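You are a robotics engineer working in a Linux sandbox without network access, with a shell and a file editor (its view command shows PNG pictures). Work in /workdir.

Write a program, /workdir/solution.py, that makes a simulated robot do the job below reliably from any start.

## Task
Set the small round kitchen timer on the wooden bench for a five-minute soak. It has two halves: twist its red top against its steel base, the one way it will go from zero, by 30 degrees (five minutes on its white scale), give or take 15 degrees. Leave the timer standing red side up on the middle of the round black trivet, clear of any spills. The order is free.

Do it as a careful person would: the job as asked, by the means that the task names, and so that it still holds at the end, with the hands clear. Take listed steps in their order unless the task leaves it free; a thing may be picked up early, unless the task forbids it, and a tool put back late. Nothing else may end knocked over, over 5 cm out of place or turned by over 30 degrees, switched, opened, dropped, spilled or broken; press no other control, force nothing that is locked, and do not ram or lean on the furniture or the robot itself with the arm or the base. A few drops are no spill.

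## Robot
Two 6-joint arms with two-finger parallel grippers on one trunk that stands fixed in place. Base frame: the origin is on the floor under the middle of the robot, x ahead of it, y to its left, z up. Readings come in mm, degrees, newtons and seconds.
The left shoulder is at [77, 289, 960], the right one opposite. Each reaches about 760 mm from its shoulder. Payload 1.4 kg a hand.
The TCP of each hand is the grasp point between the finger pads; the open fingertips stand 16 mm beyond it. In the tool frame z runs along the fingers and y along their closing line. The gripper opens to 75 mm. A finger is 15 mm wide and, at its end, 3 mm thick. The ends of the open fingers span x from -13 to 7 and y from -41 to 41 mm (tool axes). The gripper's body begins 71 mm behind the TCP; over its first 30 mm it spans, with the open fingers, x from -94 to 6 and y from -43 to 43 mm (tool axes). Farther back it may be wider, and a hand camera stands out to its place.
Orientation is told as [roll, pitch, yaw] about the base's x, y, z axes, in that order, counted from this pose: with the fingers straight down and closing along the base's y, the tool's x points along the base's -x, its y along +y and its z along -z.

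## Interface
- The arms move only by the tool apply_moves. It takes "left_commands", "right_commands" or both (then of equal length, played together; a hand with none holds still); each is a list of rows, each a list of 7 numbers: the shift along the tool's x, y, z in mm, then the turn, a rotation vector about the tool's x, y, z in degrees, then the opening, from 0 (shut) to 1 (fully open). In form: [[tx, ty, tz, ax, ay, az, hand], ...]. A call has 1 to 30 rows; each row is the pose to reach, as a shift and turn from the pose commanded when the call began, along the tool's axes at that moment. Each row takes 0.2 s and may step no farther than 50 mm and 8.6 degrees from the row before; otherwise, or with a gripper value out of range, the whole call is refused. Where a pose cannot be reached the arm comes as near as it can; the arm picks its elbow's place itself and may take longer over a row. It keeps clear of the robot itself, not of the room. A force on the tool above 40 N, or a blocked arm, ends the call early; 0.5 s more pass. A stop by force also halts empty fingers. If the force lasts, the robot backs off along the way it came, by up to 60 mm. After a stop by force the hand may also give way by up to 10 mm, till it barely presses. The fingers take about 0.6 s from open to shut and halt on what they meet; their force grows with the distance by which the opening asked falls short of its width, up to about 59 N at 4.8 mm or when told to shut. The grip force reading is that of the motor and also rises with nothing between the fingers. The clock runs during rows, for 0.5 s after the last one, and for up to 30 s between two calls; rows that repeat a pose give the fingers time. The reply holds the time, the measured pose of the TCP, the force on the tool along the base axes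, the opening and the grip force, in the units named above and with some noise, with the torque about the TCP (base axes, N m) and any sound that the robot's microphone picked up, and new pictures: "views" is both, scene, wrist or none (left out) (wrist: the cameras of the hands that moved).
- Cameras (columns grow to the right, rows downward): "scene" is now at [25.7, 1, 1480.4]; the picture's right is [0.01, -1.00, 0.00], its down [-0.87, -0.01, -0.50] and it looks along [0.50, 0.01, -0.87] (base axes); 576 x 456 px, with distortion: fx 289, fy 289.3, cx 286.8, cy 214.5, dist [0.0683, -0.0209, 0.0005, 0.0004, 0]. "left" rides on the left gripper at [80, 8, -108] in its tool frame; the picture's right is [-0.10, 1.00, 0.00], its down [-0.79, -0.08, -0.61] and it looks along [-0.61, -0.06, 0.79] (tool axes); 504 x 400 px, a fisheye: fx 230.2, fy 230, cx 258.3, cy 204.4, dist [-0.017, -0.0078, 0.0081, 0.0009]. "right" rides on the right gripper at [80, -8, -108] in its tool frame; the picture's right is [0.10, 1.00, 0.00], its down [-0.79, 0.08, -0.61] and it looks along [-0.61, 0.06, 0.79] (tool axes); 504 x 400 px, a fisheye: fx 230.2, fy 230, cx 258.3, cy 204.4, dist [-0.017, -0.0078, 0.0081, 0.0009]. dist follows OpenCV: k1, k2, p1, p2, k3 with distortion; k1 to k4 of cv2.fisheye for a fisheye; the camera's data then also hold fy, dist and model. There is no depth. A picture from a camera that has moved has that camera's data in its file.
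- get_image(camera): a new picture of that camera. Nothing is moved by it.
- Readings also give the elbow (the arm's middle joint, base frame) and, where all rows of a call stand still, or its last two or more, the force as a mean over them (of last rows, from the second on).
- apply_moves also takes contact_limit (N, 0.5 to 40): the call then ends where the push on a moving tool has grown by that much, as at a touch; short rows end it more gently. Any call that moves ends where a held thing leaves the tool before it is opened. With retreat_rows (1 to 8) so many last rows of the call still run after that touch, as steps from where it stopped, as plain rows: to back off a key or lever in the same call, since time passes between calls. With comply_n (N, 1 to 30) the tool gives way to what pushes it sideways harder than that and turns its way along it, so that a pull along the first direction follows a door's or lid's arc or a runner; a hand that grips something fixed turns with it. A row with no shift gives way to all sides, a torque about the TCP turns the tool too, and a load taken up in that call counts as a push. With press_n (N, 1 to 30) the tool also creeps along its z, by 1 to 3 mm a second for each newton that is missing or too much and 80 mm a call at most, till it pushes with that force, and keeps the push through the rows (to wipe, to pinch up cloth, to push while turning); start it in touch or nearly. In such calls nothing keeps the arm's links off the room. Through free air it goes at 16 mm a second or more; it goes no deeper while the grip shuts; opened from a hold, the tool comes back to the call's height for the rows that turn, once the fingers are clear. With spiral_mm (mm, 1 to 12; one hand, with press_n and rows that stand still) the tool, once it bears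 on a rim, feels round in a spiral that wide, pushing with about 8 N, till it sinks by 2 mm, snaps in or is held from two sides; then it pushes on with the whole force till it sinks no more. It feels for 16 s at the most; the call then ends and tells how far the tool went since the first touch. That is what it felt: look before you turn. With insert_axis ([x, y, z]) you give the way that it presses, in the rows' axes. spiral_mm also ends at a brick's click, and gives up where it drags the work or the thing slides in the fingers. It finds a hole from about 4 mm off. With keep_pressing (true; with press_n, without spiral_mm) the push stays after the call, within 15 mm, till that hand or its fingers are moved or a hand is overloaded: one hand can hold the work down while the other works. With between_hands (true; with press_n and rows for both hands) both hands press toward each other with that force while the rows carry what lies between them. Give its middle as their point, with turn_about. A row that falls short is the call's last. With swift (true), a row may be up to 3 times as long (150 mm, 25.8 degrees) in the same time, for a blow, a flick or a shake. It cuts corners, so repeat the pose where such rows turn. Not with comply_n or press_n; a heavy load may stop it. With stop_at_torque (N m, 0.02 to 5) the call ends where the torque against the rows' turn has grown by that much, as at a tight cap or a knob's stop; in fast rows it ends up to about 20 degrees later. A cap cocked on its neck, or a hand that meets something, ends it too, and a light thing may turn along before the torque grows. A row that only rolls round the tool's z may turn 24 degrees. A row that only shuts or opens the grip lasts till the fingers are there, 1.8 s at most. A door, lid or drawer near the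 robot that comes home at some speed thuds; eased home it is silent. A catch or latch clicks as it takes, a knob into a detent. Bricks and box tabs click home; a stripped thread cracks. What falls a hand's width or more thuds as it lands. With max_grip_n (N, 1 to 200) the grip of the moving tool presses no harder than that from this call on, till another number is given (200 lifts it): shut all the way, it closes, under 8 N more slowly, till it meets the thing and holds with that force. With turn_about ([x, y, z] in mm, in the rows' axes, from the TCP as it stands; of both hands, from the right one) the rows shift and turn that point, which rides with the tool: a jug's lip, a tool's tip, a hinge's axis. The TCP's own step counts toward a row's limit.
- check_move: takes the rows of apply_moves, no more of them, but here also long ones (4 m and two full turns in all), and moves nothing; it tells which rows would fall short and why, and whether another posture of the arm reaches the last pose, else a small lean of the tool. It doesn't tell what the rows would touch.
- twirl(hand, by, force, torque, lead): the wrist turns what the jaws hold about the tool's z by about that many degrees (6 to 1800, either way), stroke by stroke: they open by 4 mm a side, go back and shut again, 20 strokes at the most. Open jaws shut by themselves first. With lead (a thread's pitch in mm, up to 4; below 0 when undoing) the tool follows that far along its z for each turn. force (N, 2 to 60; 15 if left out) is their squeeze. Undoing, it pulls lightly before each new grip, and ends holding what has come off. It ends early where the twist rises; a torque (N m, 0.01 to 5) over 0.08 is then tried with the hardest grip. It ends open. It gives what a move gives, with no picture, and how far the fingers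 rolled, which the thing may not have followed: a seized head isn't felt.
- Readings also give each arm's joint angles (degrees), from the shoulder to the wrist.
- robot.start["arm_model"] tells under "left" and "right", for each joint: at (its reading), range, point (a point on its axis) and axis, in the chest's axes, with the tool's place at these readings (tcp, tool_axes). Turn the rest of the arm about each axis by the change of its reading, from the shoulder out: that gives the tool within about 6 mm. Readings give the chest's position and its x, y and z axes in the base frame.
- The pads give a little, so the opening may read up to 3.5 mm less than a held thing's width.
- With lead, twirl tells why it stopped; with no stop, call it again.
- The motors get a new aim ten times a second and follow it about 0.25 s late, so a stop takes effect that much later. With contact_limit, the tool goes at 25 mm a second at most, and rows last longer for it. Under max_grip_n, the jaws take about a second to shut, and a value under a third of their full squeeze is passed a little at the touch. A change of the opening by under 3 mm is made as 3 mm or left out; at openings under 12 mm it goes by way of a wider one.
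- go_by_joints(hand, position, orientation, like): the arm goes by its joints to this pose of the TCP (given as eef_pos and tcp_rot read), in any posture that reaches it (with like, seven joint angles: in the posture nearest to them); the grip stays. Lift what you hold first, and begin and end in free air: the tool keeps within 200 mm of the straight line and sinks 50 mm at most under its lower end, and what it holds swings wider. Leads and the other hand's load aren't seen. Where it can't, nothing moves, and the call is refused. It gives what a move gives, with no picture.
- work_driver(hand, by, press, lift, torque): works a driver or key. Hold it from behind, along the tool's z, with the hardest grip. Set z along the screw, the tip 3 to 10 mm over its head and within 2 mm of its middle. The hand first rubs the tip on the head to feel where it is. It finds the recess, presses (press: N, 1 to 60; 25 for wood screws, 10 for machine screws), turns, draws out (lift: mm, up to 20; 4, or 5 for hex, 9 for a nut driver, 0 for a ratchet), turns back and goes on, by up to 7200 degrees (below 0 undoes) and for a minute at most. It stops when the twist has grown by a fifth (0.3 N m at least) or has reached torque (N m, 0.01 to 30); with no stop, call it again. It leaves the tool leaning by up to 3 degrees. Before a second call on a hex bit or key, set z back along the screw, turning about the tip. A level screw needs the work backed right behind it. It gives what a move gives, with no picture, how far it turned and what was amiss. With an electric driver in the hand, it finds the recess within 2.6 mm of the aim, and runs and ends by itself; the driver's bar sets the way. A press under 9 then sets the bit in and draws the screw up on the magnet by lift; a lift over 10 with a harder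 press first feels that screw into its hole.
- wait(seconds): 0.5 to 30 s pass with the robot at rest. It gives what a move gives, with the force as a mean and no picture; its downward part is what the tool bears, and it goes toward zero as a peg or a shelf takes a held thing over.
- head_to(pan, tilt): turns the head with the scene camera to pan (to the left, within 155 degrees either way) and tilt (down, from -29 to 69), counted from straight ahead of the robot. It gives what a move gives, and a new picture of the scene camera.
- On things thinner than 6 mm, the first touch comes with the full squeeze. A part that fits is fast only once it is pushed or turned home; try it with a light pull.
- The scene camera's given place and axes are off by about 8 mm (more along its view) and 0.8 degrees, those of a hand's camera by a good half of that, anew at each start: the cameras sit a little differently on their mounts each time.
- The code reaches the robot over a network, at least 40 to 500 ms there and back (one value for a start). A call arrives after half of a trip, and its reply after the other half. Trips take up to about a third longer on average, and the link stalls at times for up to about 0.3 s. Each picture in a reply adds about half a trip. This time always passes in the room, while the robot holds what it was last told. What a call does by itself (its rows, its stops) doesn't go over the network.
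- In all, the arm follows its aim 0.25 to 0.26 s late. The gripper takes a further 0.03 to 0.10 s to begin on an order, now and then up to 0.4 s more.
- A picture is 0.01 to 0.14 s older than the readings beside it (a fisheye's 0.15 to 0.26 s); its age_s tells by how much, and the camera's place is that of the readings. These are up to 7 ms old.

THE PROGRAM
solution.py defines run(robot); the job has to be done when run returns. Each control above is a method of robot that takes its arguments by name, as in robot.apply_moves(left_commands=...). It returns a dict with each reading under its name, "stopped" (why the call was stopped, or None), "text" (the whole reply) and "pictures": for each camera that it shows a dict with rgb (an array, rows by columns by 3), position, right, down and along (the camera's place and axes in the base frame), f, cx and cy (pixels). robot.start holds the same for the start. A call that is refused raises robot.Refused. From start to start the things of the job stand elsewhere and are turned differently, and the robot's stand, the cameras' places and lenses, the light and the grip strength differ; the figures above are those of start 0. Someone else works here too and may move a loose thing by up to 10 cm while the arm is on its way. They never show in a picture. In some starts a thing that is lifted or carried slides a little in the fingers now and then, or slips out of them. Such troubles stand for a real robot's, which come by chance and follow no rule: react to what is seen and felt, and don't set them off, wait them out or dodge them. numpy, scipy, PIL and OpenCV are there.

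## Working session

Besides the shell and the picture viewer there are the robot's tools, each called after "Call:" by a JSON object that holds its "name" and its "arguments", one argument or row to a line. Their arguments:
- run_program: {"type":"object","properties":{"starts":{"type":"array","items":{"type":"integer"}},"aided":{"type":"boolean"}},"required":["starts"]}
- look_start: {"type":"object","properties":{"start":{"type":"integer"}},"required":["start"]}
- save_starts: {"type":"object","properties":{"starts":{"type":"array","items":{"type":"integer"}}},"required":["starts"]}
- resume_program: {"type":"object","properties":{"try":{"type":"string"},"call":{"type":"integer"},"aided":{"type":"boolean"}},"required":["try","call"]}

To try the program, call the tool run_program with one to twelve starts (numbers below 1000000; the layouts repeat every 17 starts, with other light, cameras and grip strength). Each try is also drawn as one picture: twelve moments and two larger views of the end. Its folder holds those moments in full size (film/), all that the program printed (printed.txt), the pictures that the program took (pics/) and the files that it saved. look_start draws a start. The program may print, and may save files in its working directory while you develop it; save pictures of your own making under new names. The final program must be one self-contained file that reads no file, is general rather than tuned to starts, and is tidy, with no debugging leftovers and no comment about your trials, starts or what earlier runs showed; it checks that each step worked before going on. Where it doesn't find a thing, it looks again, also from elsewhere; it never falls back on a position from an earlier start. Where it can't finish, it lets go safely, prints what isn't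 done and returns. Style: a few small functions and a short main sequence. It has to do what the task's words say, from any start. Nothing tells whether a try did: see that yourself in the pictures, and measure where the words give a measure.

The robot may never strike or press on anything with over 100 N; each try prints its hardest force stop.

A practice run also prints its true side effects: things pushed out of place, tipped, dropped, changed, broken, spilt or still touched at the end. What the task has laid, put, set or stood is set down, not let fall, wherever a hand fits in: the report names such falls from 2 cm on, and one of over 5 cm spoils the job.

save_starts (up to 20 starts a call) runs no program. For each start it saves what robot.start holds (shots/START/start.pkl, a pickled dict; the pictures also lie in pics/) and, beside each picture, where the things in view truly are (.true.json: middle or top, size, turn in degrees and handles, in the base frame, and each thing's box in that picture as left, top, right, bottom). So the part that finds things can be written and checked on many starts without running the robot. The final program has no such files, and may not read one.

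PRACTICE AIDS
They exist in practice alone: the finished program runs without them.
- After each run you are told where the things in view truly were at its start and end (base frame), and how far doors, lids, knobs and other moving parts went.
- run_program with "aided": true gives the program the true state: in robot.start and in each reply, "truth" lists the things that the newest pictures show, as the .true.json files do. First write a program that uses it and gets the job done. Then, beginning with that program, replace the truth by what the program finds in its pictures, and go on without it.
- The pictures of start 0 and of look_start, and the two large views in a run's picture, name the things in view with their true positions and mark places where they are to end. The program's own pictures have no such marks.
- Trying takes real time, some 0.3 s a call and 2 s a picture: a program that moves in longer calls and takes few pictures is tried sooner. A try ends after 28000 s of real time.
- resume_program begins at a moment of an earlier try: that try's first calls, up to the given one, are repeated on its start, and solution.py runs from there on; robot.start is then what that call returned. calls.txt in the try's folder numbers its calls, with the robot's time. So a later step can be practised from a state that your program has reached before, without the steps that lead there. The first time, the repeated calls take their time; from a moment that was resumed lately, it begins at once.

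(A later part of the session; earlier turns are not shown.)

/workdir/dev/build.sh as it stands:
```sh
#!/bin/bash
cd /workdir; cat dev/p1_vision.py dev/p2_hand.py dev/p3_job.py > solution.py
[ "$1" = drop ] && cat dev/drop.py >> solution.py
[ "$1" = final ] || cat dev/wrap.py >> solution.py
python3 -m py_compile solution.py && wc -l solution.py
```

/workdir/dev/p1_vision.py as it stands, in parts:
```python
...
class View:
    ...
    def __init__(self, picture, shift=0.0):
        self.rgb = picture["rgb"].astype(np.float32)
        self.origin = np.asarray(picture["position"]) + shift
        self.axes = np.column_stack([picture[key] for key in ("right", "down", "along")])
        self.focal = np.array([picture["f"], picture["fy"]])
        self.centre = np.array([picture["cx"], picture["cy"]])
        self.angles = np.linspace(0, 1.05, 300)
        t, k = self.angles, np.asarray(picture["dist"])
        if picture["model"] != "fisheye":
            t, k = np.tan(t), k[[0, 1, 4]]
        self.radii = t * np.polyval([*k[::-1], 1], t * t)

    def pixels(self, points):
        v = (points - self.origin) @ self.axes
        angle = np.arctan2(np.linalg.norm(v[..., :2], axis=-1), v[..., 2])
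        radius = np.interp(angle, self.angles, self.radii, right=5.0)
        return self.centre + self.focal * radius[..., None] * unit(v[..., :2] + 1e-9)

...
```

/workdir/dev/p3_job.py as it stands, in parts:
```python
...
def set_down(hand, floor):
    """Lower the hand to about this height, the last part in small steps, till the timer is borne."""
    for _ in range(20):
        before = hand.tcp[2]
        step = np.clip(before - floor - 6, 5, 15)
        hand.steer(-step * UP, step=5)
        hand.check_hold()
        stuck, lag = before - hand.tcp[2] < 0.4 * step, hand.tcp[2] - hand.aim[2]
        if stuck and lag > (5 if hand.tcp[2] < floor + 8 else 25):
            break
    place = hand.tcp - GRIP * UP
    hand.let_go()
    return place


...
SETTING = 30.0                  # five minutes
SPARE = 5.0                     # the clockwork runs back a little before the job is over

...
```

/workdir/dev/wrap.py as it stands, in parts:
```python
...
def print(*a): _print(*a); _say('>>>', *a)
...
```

```bash
cd /workdir; cat dev/wrap.py; cat dev/drop.py; cat dev/steps.sh dev/tr.sh dev/t8.py dev/t4.py; ls runs
```

```text
# ======== development wrapper
import pickle as _pk, time as _tm
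np.set_printoptions(precision=1, suppress=True, linewidth=220)
_trace = open('trace.txt', 'w'); _print = print
def _say(*a): _print(*a, file=_trace, flush=True)
def print(*a): _print(*a); _say('>>>', *a)
class _Proxy:
    def __init__(s, r): s._r = r; s.start = r.start; s.Refused = r.Refused; s.log = [('start', {}, r.start, {})]
    def __getattr__(s, name):
        f = getattr(s._r, name)
        def call(**kw):
            import sys
            rep = f(**kw); fr = sys._getframe(1); names = []; me = fr.f_locals.get('self')
            while fr and len(names) < 6 and fr.f_code.co_name != '_run': names.append(fr.f_code.co_name); fr = fr.f_back
            names = [n for n in names if n not in ('command', 'steer', 'run', '<module>')]
            extra = {'shift': getattr(me, 'camera_shift', None), 'hand': getattr(me, 'name', None)}
            s.log.append(('/'.join(names[::-1]), kw, rep, extra))
            t = ''
            if True:
                for o in rep.get('truth', []) or []:
                    if o['name'] == 'trivet' and 'top' in o: t += ' K%s' % o['top'][:2]
                    if o['name'] == 'dial': t += ' dial %s' % o['now']
                    if o['name'] == 'kitchen timer': t += ' base %s yaw %s tilt %s' % (o['centre'], o['yaw'], o['tilt'])
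            h = extra['hand']; line = '#%d %s t%s' % (len(s.log) - 1, s.log[-1][0], rep.get('t'))
            if h and name == 'apply_moves':
                row = np.array(kw[h + '_commands'][-1]); aim = me.aim + me.aim_axes @ row[:3]; p = np.array(rep[h + '_eef_pos'])
                line += ' %s p%s r%s lag%s F%s w%s' % (h[0], p, np.array(rep[h + '_tcp_rot']), p - aim, np.array(rep[h + '_contact_force']), rep[h + '_gripper_width'])
            _say(line, rep.get('stopped') or '', t)
            for l in rep['text'].split('\n'):
                if not l.startswith(('t:', 'left_', 'right_', 'chest', 'head', 'left joints', 'right joints', 'taken')): _say('      !!', l)
            return rep
        return call
def _spy(name):
    f = globals()[name]
    def g(*a, **k):
        o = f(*a, **k)
        _say('      ', name, (o.foot, turn_of(o.upright)[:2]) if isinstance(o, Body) else np.array(o) if o is not None else None)
        return o
    globals()[name] = g
for _n in ('find_timer', 'find_trivet', 'read_dial'): _spy(_n)
_inner = run
def _run(p): _inner(p)
def run(robot):
    p = _Proxy(robot)
    try: _run(p)
    finally: _pk.dump(p.log, open('log.pkl', 'wb'))


# ======== development: let the timer fall near the trivet's rim once
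_carry, _travel, _S = carry, travel, {'armed': False, 'done': False}
def carry(hand, timer, pointer, goal, reader, trivet):
    _S['armed'] = goal is trivet and not _S['done']; _S['trivet'] = trivet
    return _carry(hand, timer, pointer, goal, reader, trivet)
def travel(hand, point, axes):
    if not _S['armed']: return _travel(hand, point, axes)
    _S['armed'], _S['done'] = False, True
    rng = np.random.default_rng(int(abs(hand.robot.start['left_eef_pos'][0] * 1000 + hand.robot.start['right_eef_pos'][1] * 10)))
    d = rng.uniform(DLO, DHI); way = unit((hand.tcp - point) * [1, 1, 0])
    _travel(hand, point + way * (d + 45), hand.axes)
    t = find_timer(hand.view()); k = sight_trivet(hand, t, _S['trivet']) if t else None
    if k: way = unit((t.foot - k.foot) * [1, 1, 0]); left = apart(t.foot, k.foot) - d
    else: left = 45
    n = 3; rows = [np.r_[hand.aim_axes.T @ (-way * left * (i + 1) / n), 0, 0, 0, float(i + 1 >= n)].tolist() for i in range(n + 1)]
    print('drop at', round(d))
    hand.note(hand.robot.apply_moves(**{hand.name + '_commands': rows}, views='none'))
    hand.aim = hand.aim - way * left * (n + 1) / n; hand.opening = 1.0
    raise Mishap('dropped on purpose')
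DLO, DHI = 85, 118
#!/bin/bash
# one line per phase
python3 - "$@" <<'P'
import sys,re
for r in sys.argv[1:]:
    print('==',r); last=None; out=''
    for l in open(f'/workdir/runs/{r}/trace.txt'):
        if l.startswith('#'):
            w=l.split(); ph=w[1].replace('work/','').split('/')[0]
            m=re.search(r'dial (\S+) base \[(\S+), (\S+), (\S+)\] yaw (\S+) tilt (\S+)',l)
            if ph!=last and ph in('carry','twist','survey','inspect'):
                out+=f"\n {w[0]} {w[2]} {ph} {w[3] if w[3] in 'lr' else ''} "+(f"d{m[1]} ({float(m[2]):.0f},{float(m[3]):.0f},{float(m[4]):.0f}) ptr{(float(m[5])+90)%360-180:.0f} tilt{m[6]}" if m else ''); last=ph
        elif 'read_dial' in l: out+=' '+re.sub(r'\s+',' ',l.split('read_dial')[1]).strip()
        elif l.startswith('>>>') or '!!' in l: out+=' '+l.strip()[:110]
    print(out[1:])
P
#!/bin/bash
# usage: tr.sh rundir from to
awk -v a=$2 -v b=$3 '/^#/{n=substr($1,2)+0} n>=a&&n<=b' /workdir/runs/$1/trace.txt | sed -E 's/work\///; s/array//g; s/ +/ /g; s/\[ /[/g; s/\.0([],])/\1/g; s/find_timer/T/; s/find_trivet/K/; s/ F\[[^]]*\]//; s/ K\[.*//' | awk '/^#/{printf "\n%s",$0;next}{printf " |%s",$0}' | cut -c1-${4:-250}; echo
import sys,pickle,json,time,glob; sys.path.insert(0,'dev')
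exec(open('dev/p1_vision.py').read()+open('dev/p2_hand.py').read()+open('dev/p3_job.py').read())
np.set_printoptions(precision=1,suppress=True,linewidth=200)
_f=fit_outline; last={}
def fit_outline(*a,**k):
    o=_f(*a,**k); last['e']=a[1]; last['b']=o[0]; print('   fit',len(a[1]),o[1],o[0].foot,turn_of(o[0].upright)); return o
ims=[]
for arg in sys.argv[1:]:
    r,i=arg.split(':'); log=pickle.load(open('runs/'+r+'/log.pkl','rb'))
    tag,kw,rep,ex=log[int(i)]; n=ex['hand']
    class R: start=log[0][2]
    h=Hand(R,n); h.note(rep); h.camera_shift=ex['shift']; v=h.view(); print(arg)
    t=find_timer(v); print(sight_trivet(h,t,t.foot) is not None)
    im=rep['pictures'][n]['rgb'][...,::-1].copy()
    P=lambda p:p.round().astype(np.int32)
    cv2.polylines(im,[cv2.convexHull(P(v.pixels(surface(last['b'],RIM))))],True,(255,255,0),1)
    for p in P(last['e']): cv2.circle(im,tuple(map(int,p)),1,(0,255,0),-1)
    ims.append(im[:330])
while len(ims)%2: ims.append(ims[0]*0)
cv2.imwrite('dev/v.png',np.vstack([np.hstack(ims[k:k+2]) for k in range(0,len(ims),2)]))
import sys,pickle,json,time,glob; sys.path.insert(0,'dev')
exec(open('dev/p1_vision.py').read()+open('dev/p2_hand.py').read())
np.set_printoptions(precision=1,suppress=True,linewidth=200)
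_f=fit_outline; last={}
def fit_outline(*a,**k):
    o=_f(*a,**k); last['e']=a[1]; last['b']=o[0]; print('   fit',len(a[1]),o[1],o[0].foot,turn_of(o[0].upright)); return o
log=pickle.load(open(sys.argv[1]+'/log.pkl','rb')); ims=[]
for i in map(int,sys.argv[2:]):
    tag,kw,rep,ex=log[i]; n=ex['hand']
    ax=Rotation.from_euler("xyz", rep[n+"_tcp_rot"], degrees=True).as_matrix()@FINGERS_DOWN
    v=View(rep['pictures'][n],ax@ex['shift']); print(i); find_timer(v)
    c=last['e'].mean(0).astype(int); x0,y0=c[0]-80,c[1]-70; S=3
    im=cv2.resize(rep['pictures'][n]['rgb'][y0:y0+120,x0:x0+160,::-1].copy(),None,fx=S,fy=S,interpolation=cv2.INTER_CUBIC)
    P=lambda p:((p-[x0,y0]+.5)*S-.5).round().astype(np.int32)
    cv2.polylines(im,[cv2.convexHull(P(v.pixels(surface(last['b'],CAP))))],True,(255,255,0),1)
    for p in P(last['e']): cv2.circle(im,tuple(map(int,p)),1,(0,255,0),-1)
    ims.append(im)
while len(ims)%2: ims.append(ims[0]*0)
cv2.imwrite('dev/v.png',np.vstack([np.hstack(ims[k:k+2]) for k in range(0,len(ims),2)]))
002_start2
003_start0
004_start0
005_start15
006_start6
007_start0
008_start0
009_start1
009_start10
009_start11
009_start12
009_start2
009_start3
009_start4
009_start5
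009_start6
009_start7
009_start8
009_start9
010_start0
010_start10
010_start11
010_start13
010_start14
010_start15
010_start16
010_start4
```

```bash
cd /workdir; python3 - <<'E'
import pickle,glob,numpy as np
for f in sorted(glob.glob('shots/*/start.pkl'))[:20]:
    s=pickle.load(open(f,'rb'))
    o=[]
    for n,p in s['pictures'].items():
        k=np.asarray(p['dist'])
        if p['model']=='fisheye':
            t=np.linspace(0,1.5,300)
        else:
            t=np.tan(np.linspace(0,1.0,300)); k=k[[0,1,4]]
        r=t*np.polyval([*k[::-1],1],t*t)
        o.append((n,bool((np.diff(r)>0).all()),round(r[-1]*p['f'])))
    print(f,o)
E
python3 - <<'E'
import re
s=open('/workdir/dev/p1_vision.py').read()
old=s[s.index("        self.angles = np.linspace(0, 1.05, 300)"):s.index("        self.radii = t *")]
new='''        fisheye, k = picture["model"] == "fisheye", np.asarray(picture["dist"])
        self.angles = np.linspace(0, 1.5 if fisheye else 1.0, 400)
        t, k = (self.angles, k) if fisheye else (np.tan(self.angles), k[[0, 1, 4]])
'''
s=s.replace(old,new).replace("np.interp(angle, self.angles, self.radii, right=5.0)","np.interp(angle, self.angles, self.radii)")
open('/workdir/dev/p1_vision.py','w').write(s)
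E
cd /workdir; python3 dev/t8.py 010_start16:91 010_start16:129 009_start7:58 009_start3:86 009_start3:106
```

```text
shots/0/start.pkl [('scene', True, 469), ('right', True, 358), ('left', True, 358)]
shots/1/start.pkl [('scene', True, 367), ('right', True, 358), ('left', True, 358)]
shots/10/start.pkl [('scene', True, 399), ('right', True, 358), ('left', True, 358)]
shots/11/start.pkl [('scene', True, 403), ('right', True, 358), ('left', True, 358)]
shots/12/start.pkl [('scene', True, 404), ('right', True, 358), ('left', True, 358)]
shots/13/start.pkl [('scene', True, 406), ('right', True, 358), ('left', True, 358)]
shots/14/start.pkl [('scene', True, 367), ('right', True, 358), ('left', True, 358)]
shots/15/start.pkl [('scene', True, 462), ('right', True, 358), ('left', True, 358)]
shots/16/start.pkl [('scene', True, 417), ('right', True, 358), ('left', True, 358)]
shots/2/start.pkl [('scene', True, 396), ('right', True, 358), ('left', True, 358)]
shots/3/start.pkl [('scene', True, 369), ('right', True, 358), ('left', True, 358)]
shots/4/start.pkl [('scene', True, 422), ('right', True, 358), ('left', True, 358)]
shots/5/start.pkl [('scene', True, 456), ('right', True, 358), ('left', True, 358)]
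shots/6/start.pkl [('scene', True, 402), ('right', True, 358), ('left', True, 358)]
shots/7/start.pkl [('scene', True, 472), ('right', True, 358), ('left', True, 358)]
shots/8/start.pkl [('scene', True, 461), ('right', True, 358), ('left', True, 358)]
shots/9/start.pkl [('scene', True, 480), ('right', True, 358), ('left', True, 358)]
010_start16:91
   fit 90 15 [ 1835.1 -1319.5   740. ] [ 0.1 -0.   0. ]
   fit 87 79 [ 540.5 -141.3  792.7] [-1.2 -4.7  0. ]
   fit 50 47 [ 519.4 -130.8  743.3] [ 1.3 -2.8 -0.1]
   fit 51 47 [ 519.5 -130.9  743.3] [ 1.4 -2.6 -0.1]
   fit 49 47 [ 519.6 -130.9  743.3] [ 1.3 -2.6 -0.1]
   fit 48 47 [ 519.5 -130.9  743.3] [ 1.3 -2.7 -0.1]
True
010_start16:129
   fit 90 13 [ 1849.  -1309.5   740.1] [ 0.2 -0.1  0. ]
   fit 87 80 [ 539.8 -140.3  790.2] [-1.1 -4.5  0. ]
   fit 49 46 [ 519.3 -130.9  743.1] [ 1.4 -2.9 -0.1]
   fit 51 47 [ 519.3 -130.9  743.1] [ 1.4 -2.7 -0.1]
   fit 47 47 [ 519.3 -130.9  743.1] [ 1.4 -2.8 -0.1]
   fit 48 47 [ 519.3 -130.9  743.1] [ 1.4 -2.7 -0.1]
True
009_start7:58
   fit 82 8 [1128.3 -601.7  740.6] [-1. -1.  0.]
   fit 77 62 [543.7 -69.2 775.2] [-2.1  0.   0. ]
   fit 66 58 [545.  -72.8 731.6] [-3.5  1.6  0. ]
   fit 71 57 [545.1 -72.8 731.6] [-3.5  1.6  0. ]
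   fit 71 59 [544.9 -72.8 731.8] [-3.6  1.7  0. ]
   fit 66 60 [544.9 -72.8 731.8] [-3.6  1.6  0. ]
True
009_start3:86
   fit 90 15 [ 1742.1 -1030.4   740.1] [-0.4  0.3  0. ]
   fit 90 90 [540.3 -85.  762.9] [ 1.  -1.7  0. ]
   fit 61 43 [533.5 -87.5 742.2] [-0.  -0.6  0. ]
   fit 54 42 [533.5 -87.5 742.1] [-0.1 -0.6  0. ]
   fit 51 45 [533.5 -87.5 742.1] [-0.1 -0.7  0. ]
   fit 51 51 [533.5 -87.5 742. ] [-0.  -0.6  0. ]
True
009_start3:106
   fit 90 17 [ 1783.  -1058.8   740.1] [-0.2  0.2  0. ]
   fit 90 90 [536.4 -89.1 762.8] [ 0.9 -1.5  0. ]
   fit 60 44 [534.5 -89.4 742. ] [-0.1 -0.7  0. ]
   fit 56 46 [534.5 -89.4 741.9] [-0.1 -0.9  0. ]
   fit 54 49 [534.5 -89.4 742. ] [-0.1 -0.7  0. ]
   fit 53 52 [534.5 -89.4 742. ] [-0.1 -0.8  0. ]
True
```

View /workdir/dev/v.png

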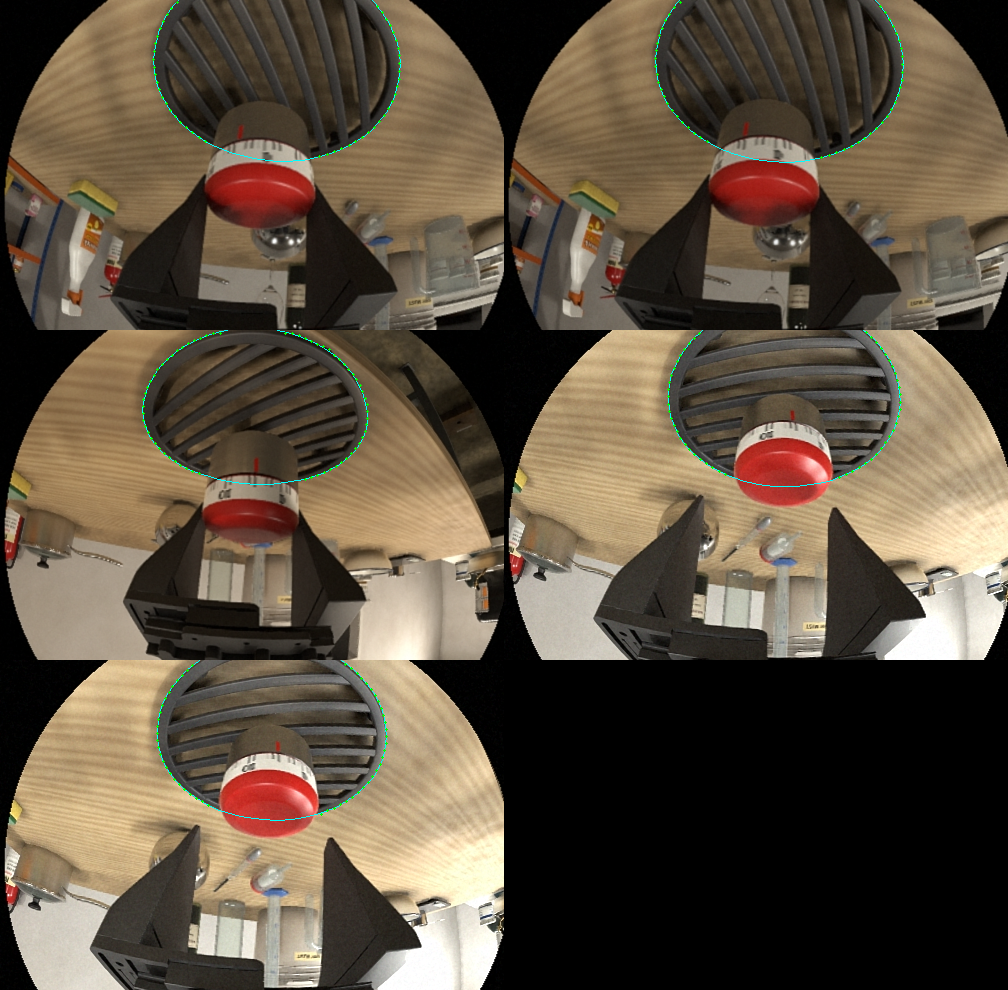

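```bash
cd /workdir; python3 - <<'E'
import re,glob
for r in sorted(glob.glob('runs/009*')+glob.glob('runs/010*')):
    L=[l for l in open(r+'/trace.txt') if l.startswith('#')]
    out=[];prev=None
    for i,l in enumerate(L):
        if 'set_down' in l.split()[1] and 'let_go' not in l.split()[1]:
            m=re.search(r'p\[([^]]*)\] r\[([^]]*)\] lag\[([^]]*)\] F\[([^]]*)\]',l)
            f=lambda s:[float(x) for x in s.split()]
            if 'set_down' not in L[i-1].split()[1]:
                m0=re.search(r'p\[([^]]*)\] r\[([^]]*)\] lag\[([^]]*)\] F\[([^]]*)\]',L[i-1])
                out.append('\n  %s %s z%.0f l%.0f F%.0f:'%(r[5:],l.split()[0],f(m0[1])[2],f(m0[3])[2],f(m0[4])[2])); z=f(m0[1])[2]
            out.append(' [%.1f l%.0f F%.0f]'%(f(m[1])[2]-z,f(m[3])[2],f(m[4])[2])); z=f(m[1])[2]
    print(''.join(out),end='')
E
```

```text
  009_start1 #31 z837 l-5 F-2: [-9.1 l1 F0] [-15.4 l1 F-1] [-5.5 l0 F-0] [-4.1 l1 F0] [0.0 l6 F2]
  009_start1 #63 z830 l-12 F-3: [-5.8 l-3 F-0] [-13.9 l-2 F1] [-7.6 l-2 F1] [-5.1 l-2 F0] [-4.6 l-2 F2] [0.1 l3 F3] [0.2 l8 F5]
  009_start1 #97 z814 l-15 F-3: [-0.5 l-10 F-2] [-0.5 l-6 F-1] [-0.3 l-1 F0] [-0.4 l4 F2] [-0.3 l8 F4]
  009_start10 #26 z828 l-4 F-2: [-10.9 l0 F0] [-7.6 l-1 F0] [-3.9 l0 F-0] [-4.8 l0 F1] [-0.3 l5 F2]
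  009_start10 #48 z826 l-4 F-2: [-10.3 l1 F0] [-12.9 l-1 F-0] [-3.2 l1 F1] [-0.4 l6 F3]
  009_start10 #79 z838 l-3 F-1: [-13.0 l-1 F0] [-4.1 l-0 F1] [-0.2 l5 F3] [-0.2 l10 F6]
  009_start11 #18 z830 l-11 F-3: [-6.3 l-2 F1] [-14.4 l-1 F-1] [-14.3 l-1 F1] [-0.2 l4 F2] [-0.3 l9 F4]
  009_start11 #61 z836 l-3 F-3: [-11.5 l0 F-0] [-10.0 l-0 F-0] [-2.8 l2 F1] [-0.7 l6 F4]
  009_start12 #19 z834 l-16 F-3: [-2.6 l-3 F-1] [-14.1 l-2 F1] [-4.2 l-2 F0] [-5.3 l-2 F2] [0.2 l3 F2] [-0.1 l8 F4]
  009_start12 #86 z829 l-11 F-3: [0.1 l-6 F-1] [0.0 l-1 F-0] [-0.8 l3 F4] [-0.5 l8 F8]
  009_start2 #44 z833 l-12 F-3: [-4.4 l-2 F1] [-14.2 l-1 F0] [-11.2 l-2 F1] [-4.3 l-2 F2] [-0.6 l3 F3] [-0.1 l8 F4]
  009_start2 #79 z839 l-4 F-1: [-10.7 l0 F-0] [-10.9 l0 F2] [-2.7 l2 F4] [-0.2 l7 F6]
  009_start3 #41 z837 l-3 F-1: [-11.3 l1 F0] [-15.0 l1 F-0] [-8.0 l1 F0] [-4.9 l1 F0] [-1.2 l5 F2] [-0.8 l9 F4]
  009_start3 #78 z837 l-7 F-1: [-11.1 l-3 F0] [-7.1 l-4 F0] [-1.4 l-0 F2] [-0.3 l4 F5] [-0.1 l9 F6]
  009_start3 #97 z834 l-19 F-3: [-5.1 l-10 F-2] [-3.6 l-4 F1] [-5.4 l-3 F0] [-4.3 l-3 F1] [-0.3 l2 F4] [-0.2 l7 F5]
  009_start4 #29 z831 l-10 F-3: [-4.7 l0 F2] [-11.9 l-1 F1] [-1.8 l2 F2] [-0.3 l7 F4]
  009_start5 #59 z836 l-6 F-1: [-7.7 l1 F-0] [-16.4 l-0 F0] [-1.5 l3 F2] [-0.2 l8 F5]
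  009_start5 #82 z831 l-4 F-2: [-10.1 l1 F0] [-7.2 l-0 F0] [-1.5 l3 F3] [-0.2 l8 F5]
  009_start5 #118 z835 l-4 F-1: [-10.8 l0 F1] [-10.0 l-0 F1] [-2.1 l3 F3] [-0.1 l8 F4]
  009_start6 #29 z824 l-5 F-1: [-10.4 l-1 F1] [-15.0 l-1 F0] [-4.4 l-0 F0] [-2.7 l2 F2] [-0.2 l7 F4]
  009_start6 #68 z825 l-18 F-2: [-0.8 l-11 F-1] [-3.2 l-7 F-0] [-1.3 l-4 F-0] [-1.7 l-0 F0] [-4.2 l1 F1] [0.2 l6 F2]
  009_start7 #18 z830 l-14 F-3: [-2.3 l-2 F0] [-15.7 l-2 F1] [-6.9 l-3 F1] [-4.7 l-3 F1] [-0.4 l2 F1] [0.0 l7 F4]
  009_start7 #62 z826 l-5 F-2: [-12.4 l-2 F-1] [-13.7 l-1 F-0] [-5.4 l-1 F-0] [-4.5 l-1 F1] [0.4 l4 F1] [-0.2 l9 F4]
  009_start7 #101 z829 l-11 F-3: [-3.4 l1 F-0] [-16.8 l-1 F0] [-6.1 l-1 F-0] [-3.6 l0 F0] [-1.8 l3 F3] [-0.4 l8 F6]
  009_start7 #134 z833 l-10 F-2: [-5.1 l-0 F1] [-15.5 l-1 F1] [-8.9 l-1 F0] [-5.2 l-1 F4] [-0.3 l4 F4] [-0.4 l8 F8]
  009_start7 #153 z832 l-10 F-4: [-4.8 l-0 F1] [-16.4 l-2 F1] [-8.6 l-2 F0] [-4.9 l-2 F3] [-0.2 l3 F2] [-0.5 l8 F7]
  009_start7 #185 z833 l-11 F-2: [-4.9 l-1 F-1] [-15.2 l-1 F1] [-10.2 l-2 F-1] [-4.2 l-1 F2] [-0.4 l4 F5] [-0.4 l8 F7]
  009_start7 #204 z833 l-11 F-2: [-5.5 l-2 F0] [-14.4 l-1 F-0] [-9.4 l-1 F1] [-4.9 l-1 F2] [-0.3 l4 F3] [-0.3 l8 F6]
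  009_start7 #236 z828 l-11 F-3: [-4.1 l-0 F1] [-15.8 l-1 F1] [-7.5 l-1 F-0] [-5.4 l-1 F0] [-0.5 l3 F5] [-0.5 l8 F7]
  009_start7 #255 z832 l-11 F-3: [-4.2 l0 F-0] [-16.0 l-1 F0] [-8.9 l-1 F0] [-4.5 l-1 F2] [-0.4 l4 F4] [-0.5 l8 F7]
  009_start7 #294 z828 l-4 F-2: [-10.8 l0 F-0] [-13.2 l0 F0] [-5.6 l-0 F3] [-0.3 l4 F4] [-0.4 l9 F6]
  009_start7 #320 z823 l-11 F-1: [-7.2 l-3 F1] [-14.4 l-2 F0] [-8.5 l-2 F1] [-5.6 l-3 F1] [-3.0 l-1 F1] [-0.3 l4 F4] [0.2 l9 F6]
  009_start7 #353 z822 l-4 F-1: [-6.2 l1 F1] [-6.1 l0 F0] [-2.4 l3 F1] [-0.2 l8 F4]
  009_start8 #28 z837 l-6 F-2: [-10.0 l-1 F-1] [-15.3 l-1 F-1] [-8.0 l-1 F-0] [-3.5 l0 F-0] [-1.3 l4 F1] [-0.3 l9 F3]
  009_start8 #86 z836 l-6 F-1: [-3.4 l-0 F1] [-5.1 l1 F1] [-3.6 l2 F2] [-0.4 l7 F5]
  009_start9 #30 z828 l-2 F-2: [-11.7 l1 F1] [-15.1 l1 F0] [-5.4 l0 F1] [-2.8 l3 F3] [0.1 l8 F6]
  009_start9 #52 z828 l-3 F-1: [-11.4 l0 F-1] [-15.3 l-0 F-0] [-5.0 l-0 F0] [-2.8 l2 F2] [-0.2 l7 F3]
  009_start9 #84 z827 l-4 F-2: [-7.7 l-2 F0] [-4.2 l-1 F0] [-1.8 l2 F2] [-0.1 l7 F3]
  010_start13 #46 z826 l-14 F-2: [-1.5 l-3 F0] [-8.7 l0 F-0] [-5.7 l-1 F1] [-0.4 l4 F3] [0.2 l9 F3]
  010_start14 #31 z831 l-4 F-2: [-9.8 l1 F1] [-14.5 l2 F1] [-11.6 l2 F2] [-0.1 l6 F4]
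  010_start14 #80 z826 l-11 F-2: [-1.0 l-3 F0] [-4.6 l0 F2] [-5.2 l-0 F0] [-1.5 l3 F2] [-0.2 l8 F5]
  010_start15 #54 z831 l-5 F-2: [-7.6 l-1 F-1] [-5.0 l-1 F0] [-2.6 l2 F2] [-0.2 l7 F4]
  010_start16 #19 z834 l-3 F-3: [-11.4 l1 F-1] [-15.0 l1 F0] [-6.3 l-1 F-1] [-0.3 l4 F2] [-0.6 l8 F3]
  010_start16 #72 z846 l-15 F-3: [-6.3 l-6 F-1] [-9.3 l-0 F-0] [-15.4 l-1 F1] [-4.8 l-0 F0] [-3.4 l1 F1] [0.2 l6 F2]
  010_start16 #95 z845 l-5 F-2: [-9.5 l0 F0] [-15.4 l-0 F-0] [-13.5 l0 F0] [-5.0 l0 F0] [-0.8 l5 F4] [-0.2 l9 F5]
  010_start16 #133 z845 l-4 F-2: [-11.3 l-1 F1] [-14.0 l0 F1] [-12.8 l1 F0] [-5.4 l0 F1] [-0.2 l5 F3]
  010_start16 #158 z846 l-5 F-1: [-9.8 l0 F1] [-15.3 l-0 F-1] [-14.3 l-0 F-0] [-5.1 l-0 F1] [-0.4 l4 F3] [-0.3 l9 F5]
  010_start16 #199 z834 l-6 F-2: [-9.5 l-0 F1] [-15.7 l-1 F-0] [-4.6 l-0 F1] [-3.7 l1 F2] [-0.3 l6 F3]
  010_start16 #227 z840 l-4 F-0: [-11.4 l-0 F0] [-14.7 l-0 F-0] [-7.4 l-1 F0] [-4.8 l-0 F2] [-0.4 l4 F3] [-0.5 l9 F5]
  010_start4 #44 z836 l-14 F-3: [-5.1 l-5 F0] [-13.1 l-3 F-0] [-12.6 l-2 F0] [-5.2 l-2 F-0] [-5.1 l-2 F0] [-1.6 l2 F2] [-0.1 l6 F3]
  010_start4 #100 z844 l-6 F-1: [-10.2 l-1 F0] [-14.8 l-1 F-0] [-2.9 l5 F3] [-0.4 l11 F5] [-0.4 l16 F6] [0.1 l21 F8] [-0.7 l26 F10]
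  010_start4 #133 z837 l-16 F-2: [-4.8 l-5 F1] [-8.6 l-2 F-0] [-5.5 l-2 F1] [-1.4 l1 F3] [-0.3 l6 F5]
```

```bash
cd /workdir; sed -i 's/lag > (5 if hand.tcp\[2\] < floor + 8 else 25)/lag > (5 if hand.tcp[2] < floor + 8 else 9)/; s/^SPARE = 5.0 /SPARE = 6.0 /' dev/p3_job.py; grep -n "lag > \|^SPARE" dev/p3_job.py; dev/build.sh; python3 - <<'E'
import pickle
s=pickle.load(open('/workdir/shots/0/start.pkl','rb'))
for n in ('left','right'):
    m=s['arm_model'][n]
    for k in m: print(n,k,m[k])
E
cat dev/kin.py
```

```text
109:        if stuck and lag > (5 if hand.tcp[2] < floor + 8 else 9):
155:SPARE = 6.0                     # the clockwork runs back a little before the job is over
686 solution.py
left at [34.29, 22.05, 0.0, 89.14, 68.47, 90.25, 34.3]
left range [[-148.0, 173.0], [-88.0, 118.0], [0.0, 0.0], [2.0, 175.0], [-88.0, 88.0], [2.0, 178.0], [-118.0, 118.0]]
left point [[60.0, 300.0, -40.9], [76.5, 288.7, 0.0], [76.5, 288.7, 0.0], [158.4, 232.9, 244.7], [365.0, 92.0, 212.1], [398.1, 69.5, 138.3], [365.7, 91.7, 102.8]]
left axis [[0.0, 0.0, -1.0], [0.5634, 0.8262, 0.0], [0.0, 0.0, 0.0], [0.5634, 0.8262, 0.0], [0.5634, 0.8262, 0.0], [0.8262, -0.5634, 0.0061], [-0.0075, -0.0002, 1.0]]
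left slides [False, False, False, False, False, False, False]
left tcp [322.7, 91.8, -28.5]
left tool_axes [[-1.0, -0.0001, -0.0075], [-0.0001, 1.0, 0.0002], [0.0075, 0.0002, -1.0]]
right at [27.95, 10.74, 0.0, 84.37, 84.62, 89.63, 27.87]
right range [[-148.0, 173.0], [-88.0, 118.0], [0.0, 0.0], [2.0, 175.0], [-88.0, 88.0], [2.0, 178.0], [-118.0, 118.0]]
right point [[60.0, -300.0, -40.9], [77.7, -290.6, 0.0], [77.7, -290.6, 0.0], [121.1, -267.5, 259.4], [341.4, -150.7, 297.3], [376.6, -132.0, 223.5], [341.8, -150.3, 188.0]]
right axis [[0.0, 0.0, 1.0], [-0.4687, 0.8834, 0.0], [0.0, 0.0, 0.0], [-0.4687, 0.8834, 0.0], [-0.4687, 0.8834, 0.0], [-0.8834, -0.4687, -0.0047], [0.0011, 0.0078, -1.0]]
right slides [False, False, False, False, False, False, False]
right tcp [297.9, -149.3, 57.0]
right tool_axes [[-1.0, -0.0013, -0.0012], [-0.0014, 1.0, 0.0078], [0.0011, 0.0078, -1.0]]
import numpy as np, pickle
from scipy.spatial.transform import Rotation as Rot
from scipy.optimize import least_squares
DOWN=np.diag([-1.,1.,-1.])
def rpy(r,p,y): return Rot.from_euler('xyz',[r,p,y],degrees=True).as_matrix()@DOWN
class Arm:
    def __init__(s,start,h):
        m=start['arm_model'][h]; s.idx=[0,1,3,4,5,6]
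        s.at=np.array(m['at'])[s.idx]; s.rng=np.array(m['range'])[s.idx]
        s.pt=np.array(m['point'])[s.idx]+np.array(start['chest position']); s.ax=np.array(m['axis'])[s.idx]
        s.tcp=np.array(m['tcp'])+np.array(start['chest position']); s.R=np.array(m['tool_axes']).T
    def chain(s,q):
        R=np.eye(3); t=np.zeros(3); pts=[]; axs=[]
        for k in range(6):
            pts.append(R@s.pt[k]+t); axs.append(R@s.ax[k])
            Rk=Rot.from_rotvec(s.ax[k]/np.linalg.norm(s.ax[k])*(q[k]-s.at[k]),degrees=True).as_matrix()
            t=t+R@(s.pt[k]-Rk@s.pt[k]); R=R@Rk
        return R@s.tcp+t,R@s.R,np.array(pts),np.array(axs)
    def ik(s,p,R,q0=None):
        q=np.array(s.at if q0 is None else q0,float)
        for it in range(60):
            pp,RR,pts,axs=s.chain(q)
            e=np.r_[p-pp,200*Rot.from_matrix(R@RR.T).as_rotvec()]
            if np.linalg.norm(e)<0.05: break
            J=np.vstack([np.cross(axs,pp-pts).T,200*axs.T])
            dq=np.degrees(np.linalg.solve(J.T@J+25*np.eye(6),J.T@e))
            q=np.clip(q+dq/max(1,abs(dq).max()/25),s.rng[:,0]-20,s.rng[:,1]+20)
        m=np.minimum(q-s.rng[:,0],s.rng[:,1]-q)
        return q,np.linalg.norm(e),m.min()
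```

Call:
{"name": "run_program", "arguments": {
  "starts": [17,18,19,20,21,22,23,24,25,26,27,28],
  "aided": true
}}

```text
start 17: the program ran to its end; ended at 137 s after 60 calls; force stops 0; side effects: none; picture: runs/011_start17/film.png
truly, at the start (base frame, mm): dial middle [380.0, 21.0, 788.0], turned to 0.0 degrees (shut 0.0, open 355.0); kitchen timer middle [380.0, 21.0, 757.0], turned 91.0 degrees; trivet top [484.0, -146.0, 758.0], turned -77.0 degrees; trivet middle [484.0, -146.0, 749.0], turned -77.0 degrees; ladle middle [790.0, -170.0, 784.0], turned -178.0 degrees
truly, at the end (base frame, mm): dial middle [485.0, -147.0, 806.0], turned to 32.4 degrees (shut 0.0, open 355.0); kitchen timer middle [485.0, -147.0, 775.0], turned -46.0 degrees; trivet top [484.0, -146.0, 758.0], turned -77.0 degrees; trivet middle [484.0, -146.0, 749.0], turned -77.0 degrees
truly, parts that move: dial turns from 0 (shut) to 355 (open) degrees: 0 at the start, 0 to 33.5 on the way, 32.4 at the end
Trouble: the timer is not between the fingers
The timer is set to five minutes and stands on the middle of the trivet.

start 18: the program ran to its end; ended at 130 s after 86 calls; force stops 0; side effects: none; picture: runs/011_start18/film.png
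truly, at the start (base frame, mm): dial middle [603.0, 133.0, 788.0], turned to 0.0 degrees (shut 0.0, open 355.0); kitchen timer middle [603.0, 133.0, 757.0], turned -163.0 degrees; trivet top [551.0, -78.0, 758.0], turned 29.0 degrees; trivet middle [551.0, -78.0, 749.0], turned 29.0 degrees
truly, at the end (base frame, mm): dial middle [552.0, -77.0, 806.0], turned to 30.7 degrees (shut 0.0, open 355.0); kitchen timer middle [552.0, -77.0, 775.0], turned -66.0 degrees; trivet top [551.0, -78.0, 758.0], turned 28.0 degrees
truly, parts that move: dial turns from 0 (shut) to 355 (open) degrees: 0 at the start, 0 to 34.7 on the way, 30.7 at the end
The timer is set to five minutes and stands on the middle of the trivet.

start 19: the program ran to its end; ended at 72 s after 39 calls; force stops 0; side effects: none; picture: runs/011_start19/film.png
truly, at the start (base frame, mm): dial middle [523.0, 65.0, 788.0], turned to 0.0 degrees (shut 0.0, open 355.0); kitchen timer middle [523.0, 65.0, 757.0], turned -103.0 degrees; trivet top [485.0, -115.0, 758.0], turned -148.0 degrees; trivet middle [485.0, -115.0, 749.0], turned -148.0 degrees; measuring jug middle [730.0, 160.0, 812.0], turned -90.0 degrees; airlock middle [705.0, -16.0, 758.0], turned 90.0 degrees; ladle middle [790.0, -170.0, 784.0], turned -178.0 degrees
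truly, at the end (base frame, mm): dial middle [494.0, -112.0, 806.0], turned to 32.8 degrees (shut 0.0, open 355.0); kitchen timer middle [494.0, -112.0, 775.0], turned -70.0 degrees; trivet top [485.0, -115.0, 758.0], turned -148.0 degrees; trivet middle [485.0, -115.0, 749.0], turned -148.0 degrees
truly, parts that move: dial turns from 0 (shut) to 355 (open) degrees: 0 at the start, 0 to 34 on the way, 32.8 at the end
The timer is set to five minutes and stands on the middle of the trivet.

start 20: the program ran to its end; ended at 447 s after 261 calls; force stops 0; side effects: none; picture: runs/011_start20/film.png
truly, at the start (base frame, mm): dial middle [610.0, 210.0, 788.0], turned to 0.0 degrees (shut 0.0, open 355.0); kitchen timer middle [610.0, 210.0, 757.0], turned 65.0 degrees; trivet top [535.0, -89.0, 758.0], turned 126.0 degrees; trivet middle [535.0, -89.0, 749.0], turned 126.0 degrees; measuring jug middle [780.0, 210.0, 812.0], turned -90.0 degrees
truly, at the end (base frame, mm): dial middle [559.0, 61.0, 788.0], turned to 20.0 degrees (shut 0.0, open 355.0); kitchen timer middle [559.0, 61.0, 757.0], turned -53.0 degrees; trivet top [535.0, -89.0, 758.0], turned 126.0 degrees; trivet middle [535.0, -89.0, 749.0], turned 126.0 degrees
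truly, parts that move: dial turns from 0 (shut) to 355 (open) degrees: 0 at the start, 0 to 32.3 on the way, 20 at the end; kitchen scale tare button slides from 0 (shut) to 2 (open) mm: -0 at the start, -0 to -0 on the way, -0 at the end
Trouble: the trivet is not where it was seen
Trouble: the trivet is not where it was seen
Trouble: the trivet is not where it was seen
Trouble: the trivet is not where it was seen
Trouble: the trivet is not where it was seen
Trouble: the trivet is not where it was seen
Not done: the timer is not seen to be placed

start 21: the program ran to its end; ended at 68 s after 39 calls; force stops 0; side effects: none; picture: runs/011_start21/film.png
truly, at the start (base frame, mm): dial middle [601.0, 188.0, 788.0], turned to 0.0 degrees (shut 0.0, open 355.0); kitchen timer middle [601.0, 188.0, 757.0], turned -166.0 degrees; trivet top [434.0, -11.0, 758.0], turned -98.0 degrees; trivet middle [434.0, -11.0, 749.0], turned -98.0 degrees; measuring jug middle [730.0, 260.0, 812.0], turned -90.0 degrees; airlock middle [705.0, 84.0, 758.0], turned 90.0 degrees
truly, at the end (base frame, mm): dial middle [436.0, -15.0, 806.0], turned to 30.6 degrees (shut 0.0, open 355.0); kitchen timer middle [436.0, -15.0, 775.0], turned -138.0 degrees; trivet top [434.0, -11.0, 758.0], turned -98.0 degrees
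truly, parts that move: dial turns from 0 (shut) to 355 (open) degrees: 0 at the start, 0 to 34.9 on the way, 30.6 at the end
The timer is set to five minutes and stands on the middle of the trivet.

start 22: the program ran to its end; ended at 132 s after 79 calls; force stops 0; side effects: none; picture: runs/011_start22/film.png
truly, at the start (base frame, mm): dial middle [558.0, 174.0, 788.0], turned to 0.0 degrees (shut 0.0, open 355.0); kitchen timer middle [558.0, 174.0, 757.0], turned -170.0 degrees; trivet top [494.0, -147.0, 758.0], turned 130.0 degrees; trivet middle [494.0, -147.0, 749.0], turned 130.0 degrees
truly, at the end (base frame, mm): dial middle [504.0, -148.0, 806.0], turned to 29.1 degrees (shut 0.0, open 355.0); kitchen timer middle [504.0, -148.0, 775.0], turned -73.0 degrees; trivet top [494.0, -147.0, 758.0], turned 130.0 degrees; trivet middle [494.0, -147.0, 749.0], turned 130.0 degrees
truly, parts that move: dial turns from 0 (shut) to 355 (open) degrees: 0 at the start, 0 to 33.3 on the way, 29.1 at the end
Trouble: the timer is not between the fingers
The timer is set to five minutes and stands on the middle of the trivet.

start 23: the program ran to its end; ended at 135 s after 65 calls; force stops 0; side effects: none; picture: runs/011_start23/film.png
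truly, at the start (base frame, mm): dial middle [469.0, 175.0, 788.0], turned to 0.0 degrees (shut 0.0, open 355.0); kitchen timer middle [469.0, 175.0, 757.0], turned -49.0 degrees; trivet top [527.0, -54.0, 758.0], turned 178.0 degrees; trivet middle [527.0, -54.0, 749.0], turned 178.0 degrees
truly, at the end (base frame, mm): dial middle [530.0, -50.0, 806.0], turned to 29.9 degrees (shut 0.0, open 355.0); kitchen timer middle [530.0, -50.0, 775.0], turned -63.0 degrees; trivet top [527.0, -54.0, 758.0], turned 178.0 degrees
truly, parts that move: dial turns from 0 (shut) to 355 (open) degrees: 0 at the start, 0 to 35.2 on the way, 29.9 at the end
The timer is set to five minutes and stands on the middle of the trivet.

start 24: the program ran to its end; ended at 2411 s after 1522 calls; force stops 0; side effects: none; picture: runs/011_start24/film.png
truly, at the start (base frame, mm): dial middle [630.0, 198.0, 788.0], turned to 0.0 degrees (shut 0.0, open 355.0); kitchen timer middle [630.0, 198.0, 757.0], turned -62.0 degrees; trivet top [543.0, -64.0, 758.0], turned 154.0 degrees; trivet middle [543.0, -64.0, 749.0], turned 154.0 degrees
truly, at the end (base frame, mm): dial middle [523.0, 92.0, 788.0], turned to 1.0 degrees (shut 0.0, open 355.0); kitchen timer middle [523.0, 92.0, 757.0], turned -49.0 degrees; trivet top [543.0, -64.0, 758.0], turned 154.0 degrees
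truly, parts that move: dial turns from 0 (shut) to 355 (open) degrees: 0 at the start, 0 to 1.1 on the way, 1 at the end
Trouble: the steps do not lead to the end
Trouble: the steps do not lead to the end
Trouble: the steps do not lead to the end
Trouble: the steps do not lead to the end
Trouble: the steps do not lead to the end
Trouble: the steps do not lead to the end
Not done: the timer is not seen to be set or placed

start 25: the program ran to its end; ended at 128 s after 72 calls; force stops 0; side effects: none; picture: runs/011_start25/film.png
truly, at the start (base frame, mm): dial middle [572.0, 173.0, 788.0], turned to 0.0 degrees (shut 0.0, open 355.0); kitchen timer middle [572.0, 173.0, 757.0], turned -122.0 degrees; trivet top [544.0, -174.0, 758.0], turned -25.0 degrees; trivet middle [544.0, -174.0, 749.0], turned -25.0 degrees
truly, at the end (base frame, mm): dial middle [551.0, -174.0, 806.0], turned to 34.0 degrees (shut 0.0, open 355.0); kitchen timer middle [551.0, -174.0, 775.0], turned -75.0 degrees; trivet top [544.0, -174.0, 758.0], turned -25.0 degrees; trivet middle [544.0, -174.0, 749.0], turned -25.0 degrees
truly, parts that move: dial turns from 0 (shut) to 355 (open) degrees: 0 at the start, 0 to 35 on the way, 34 at the end
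Trouble: the timer has been moved
The timer is set to five minutes and stands on the middle of the trivet.

start 26: the program ran to its end; ended at 267 s after 130 calls; force stops 0; side effects: none; picture: runs/011_start26/film.png
truly, at the start (base frame, mm): dial middle [402.0, 188.0, 788.0], turned to 0.0 degrees (shut 0.0, open 355.0); kitchen timer middle [402.0, 188.0, 757.0], turned 133.0 degrees; trivet top [474.0, -29.0, 758.0], turned -97.0 degrees; trivet middle [474.0, -29.0, 749.0], turned -97.0 degrees; measuring jug middle [730.0, 210.0, 812.0], turned -90.0 degrees
truly, at the end (base frame, mm): dial middle [477.0, -32.0, 806.0], turned to 30.3 degrees (shut 0.0, open 355.0); kitchen timer middle [477.0, -32.0, 775.0], turned -95.0 degrees; trivet top [474.0, -29.0, 758.0], turned -97.0 degrees
truly, parts that move: dial turns from 0 (shut) to 355 (open) degrees: 0 at the start, 0 to 35.4 on the way, 30.3 at the end
The timer is set to five minutes and stands on the middle of the trivet.

start 27: the program ran to its end; ended at 125 s after 64 calls; force stops 0; side effects: none; picture: runs/011_start27/film.png
truly, at the start (base frame, mm): dial middle [424.0, 128.0, 788.0], turned to 0.0 degrees (shut 0.0, open 355.0); kitchen timer middle [424.0, 128.0, 757.0], turned -161.0 degrees; trivet top [443.0, -83.0, 758.0], turned -118.0 degrees; trivet middle [443.0, -83.0, 749.0], turned -118.0 degrees; measuring jug middle [730.0, 260.0, 812.0], turned -90.0 degrees; ladle middle [790.0, -70.0, 784.0], turned -178.0 degrees; airlock middle [705.0, 84.0, 758.0], turned 90.0 degrees; hydrometer middle [775.0, 32.0, 747.0], turned 90.0 degrees
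truly, at the end (base frame, mm): dial middle [446.0, -79.0, 806.0], turned to 32.7 degrees (shut 0.0, open 355.0); kitchen timer middle [446.0, -79.0, 775.0], turned -26.0 degrees; trivet top [443.0, -83.0, 758.0], turned -118.0 degrees; trivet middle [443.0, -83.0, 749.0], turned -118.0 degrees
truly, parts that move: dial turns from 0 (shut) to 355 (open) degrees: 0 at the start, 0 to 33.8 on the way, 32.7 at the end
The timer is set to five minutes and stands on the middle of the trivet.

start 28: the program ran to its end; ended at 134 s after 71 calls; force stops 0; side effects: none; picture: runs/011_start28/film.png
truly, at the start (base frame, mm): dial middle [623.0, 30.0, 788.0], turned to 0.0 degrees (shut 0.0, open 355.0); kitchen timer middle [623.0, 30.0, 757.0], turned -28.0 degrees; trivet top [498.0, -148.0, 758.0], turned -149.0 degrees; trivet middle [498.0, -148.0, 749.0], turned -149.0 degrees; ladle middle [840.0, -170.0, 784.0], turned -178.0 degrees
truly, at the end (base frame, mm): dial middle [499.0, -150.0, 806.0], turned to 32.5 degrees (shut 0.0, open 355.0); kitchen timer middle [499.0, -150.0, 775.0], turned -70.0 degrees; trivet top [498.0, -148.0, 758.0], turned -149.0 degrees; trivet middle [498.0, -148.0, 749.0], turned -149.0 degrees
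truly, parts that move: dial turns from 0 (shut) to 355 (open) degrees: 0 at the start, 0 to 33.6 on the way, 32.5 at the end
Trouble: the timer is not between the fingers
Trouble: the timer has been moved
Trouble: the timer is not between the fingers
The timer is set to five minutes and stands on the middle of the trivet.
```

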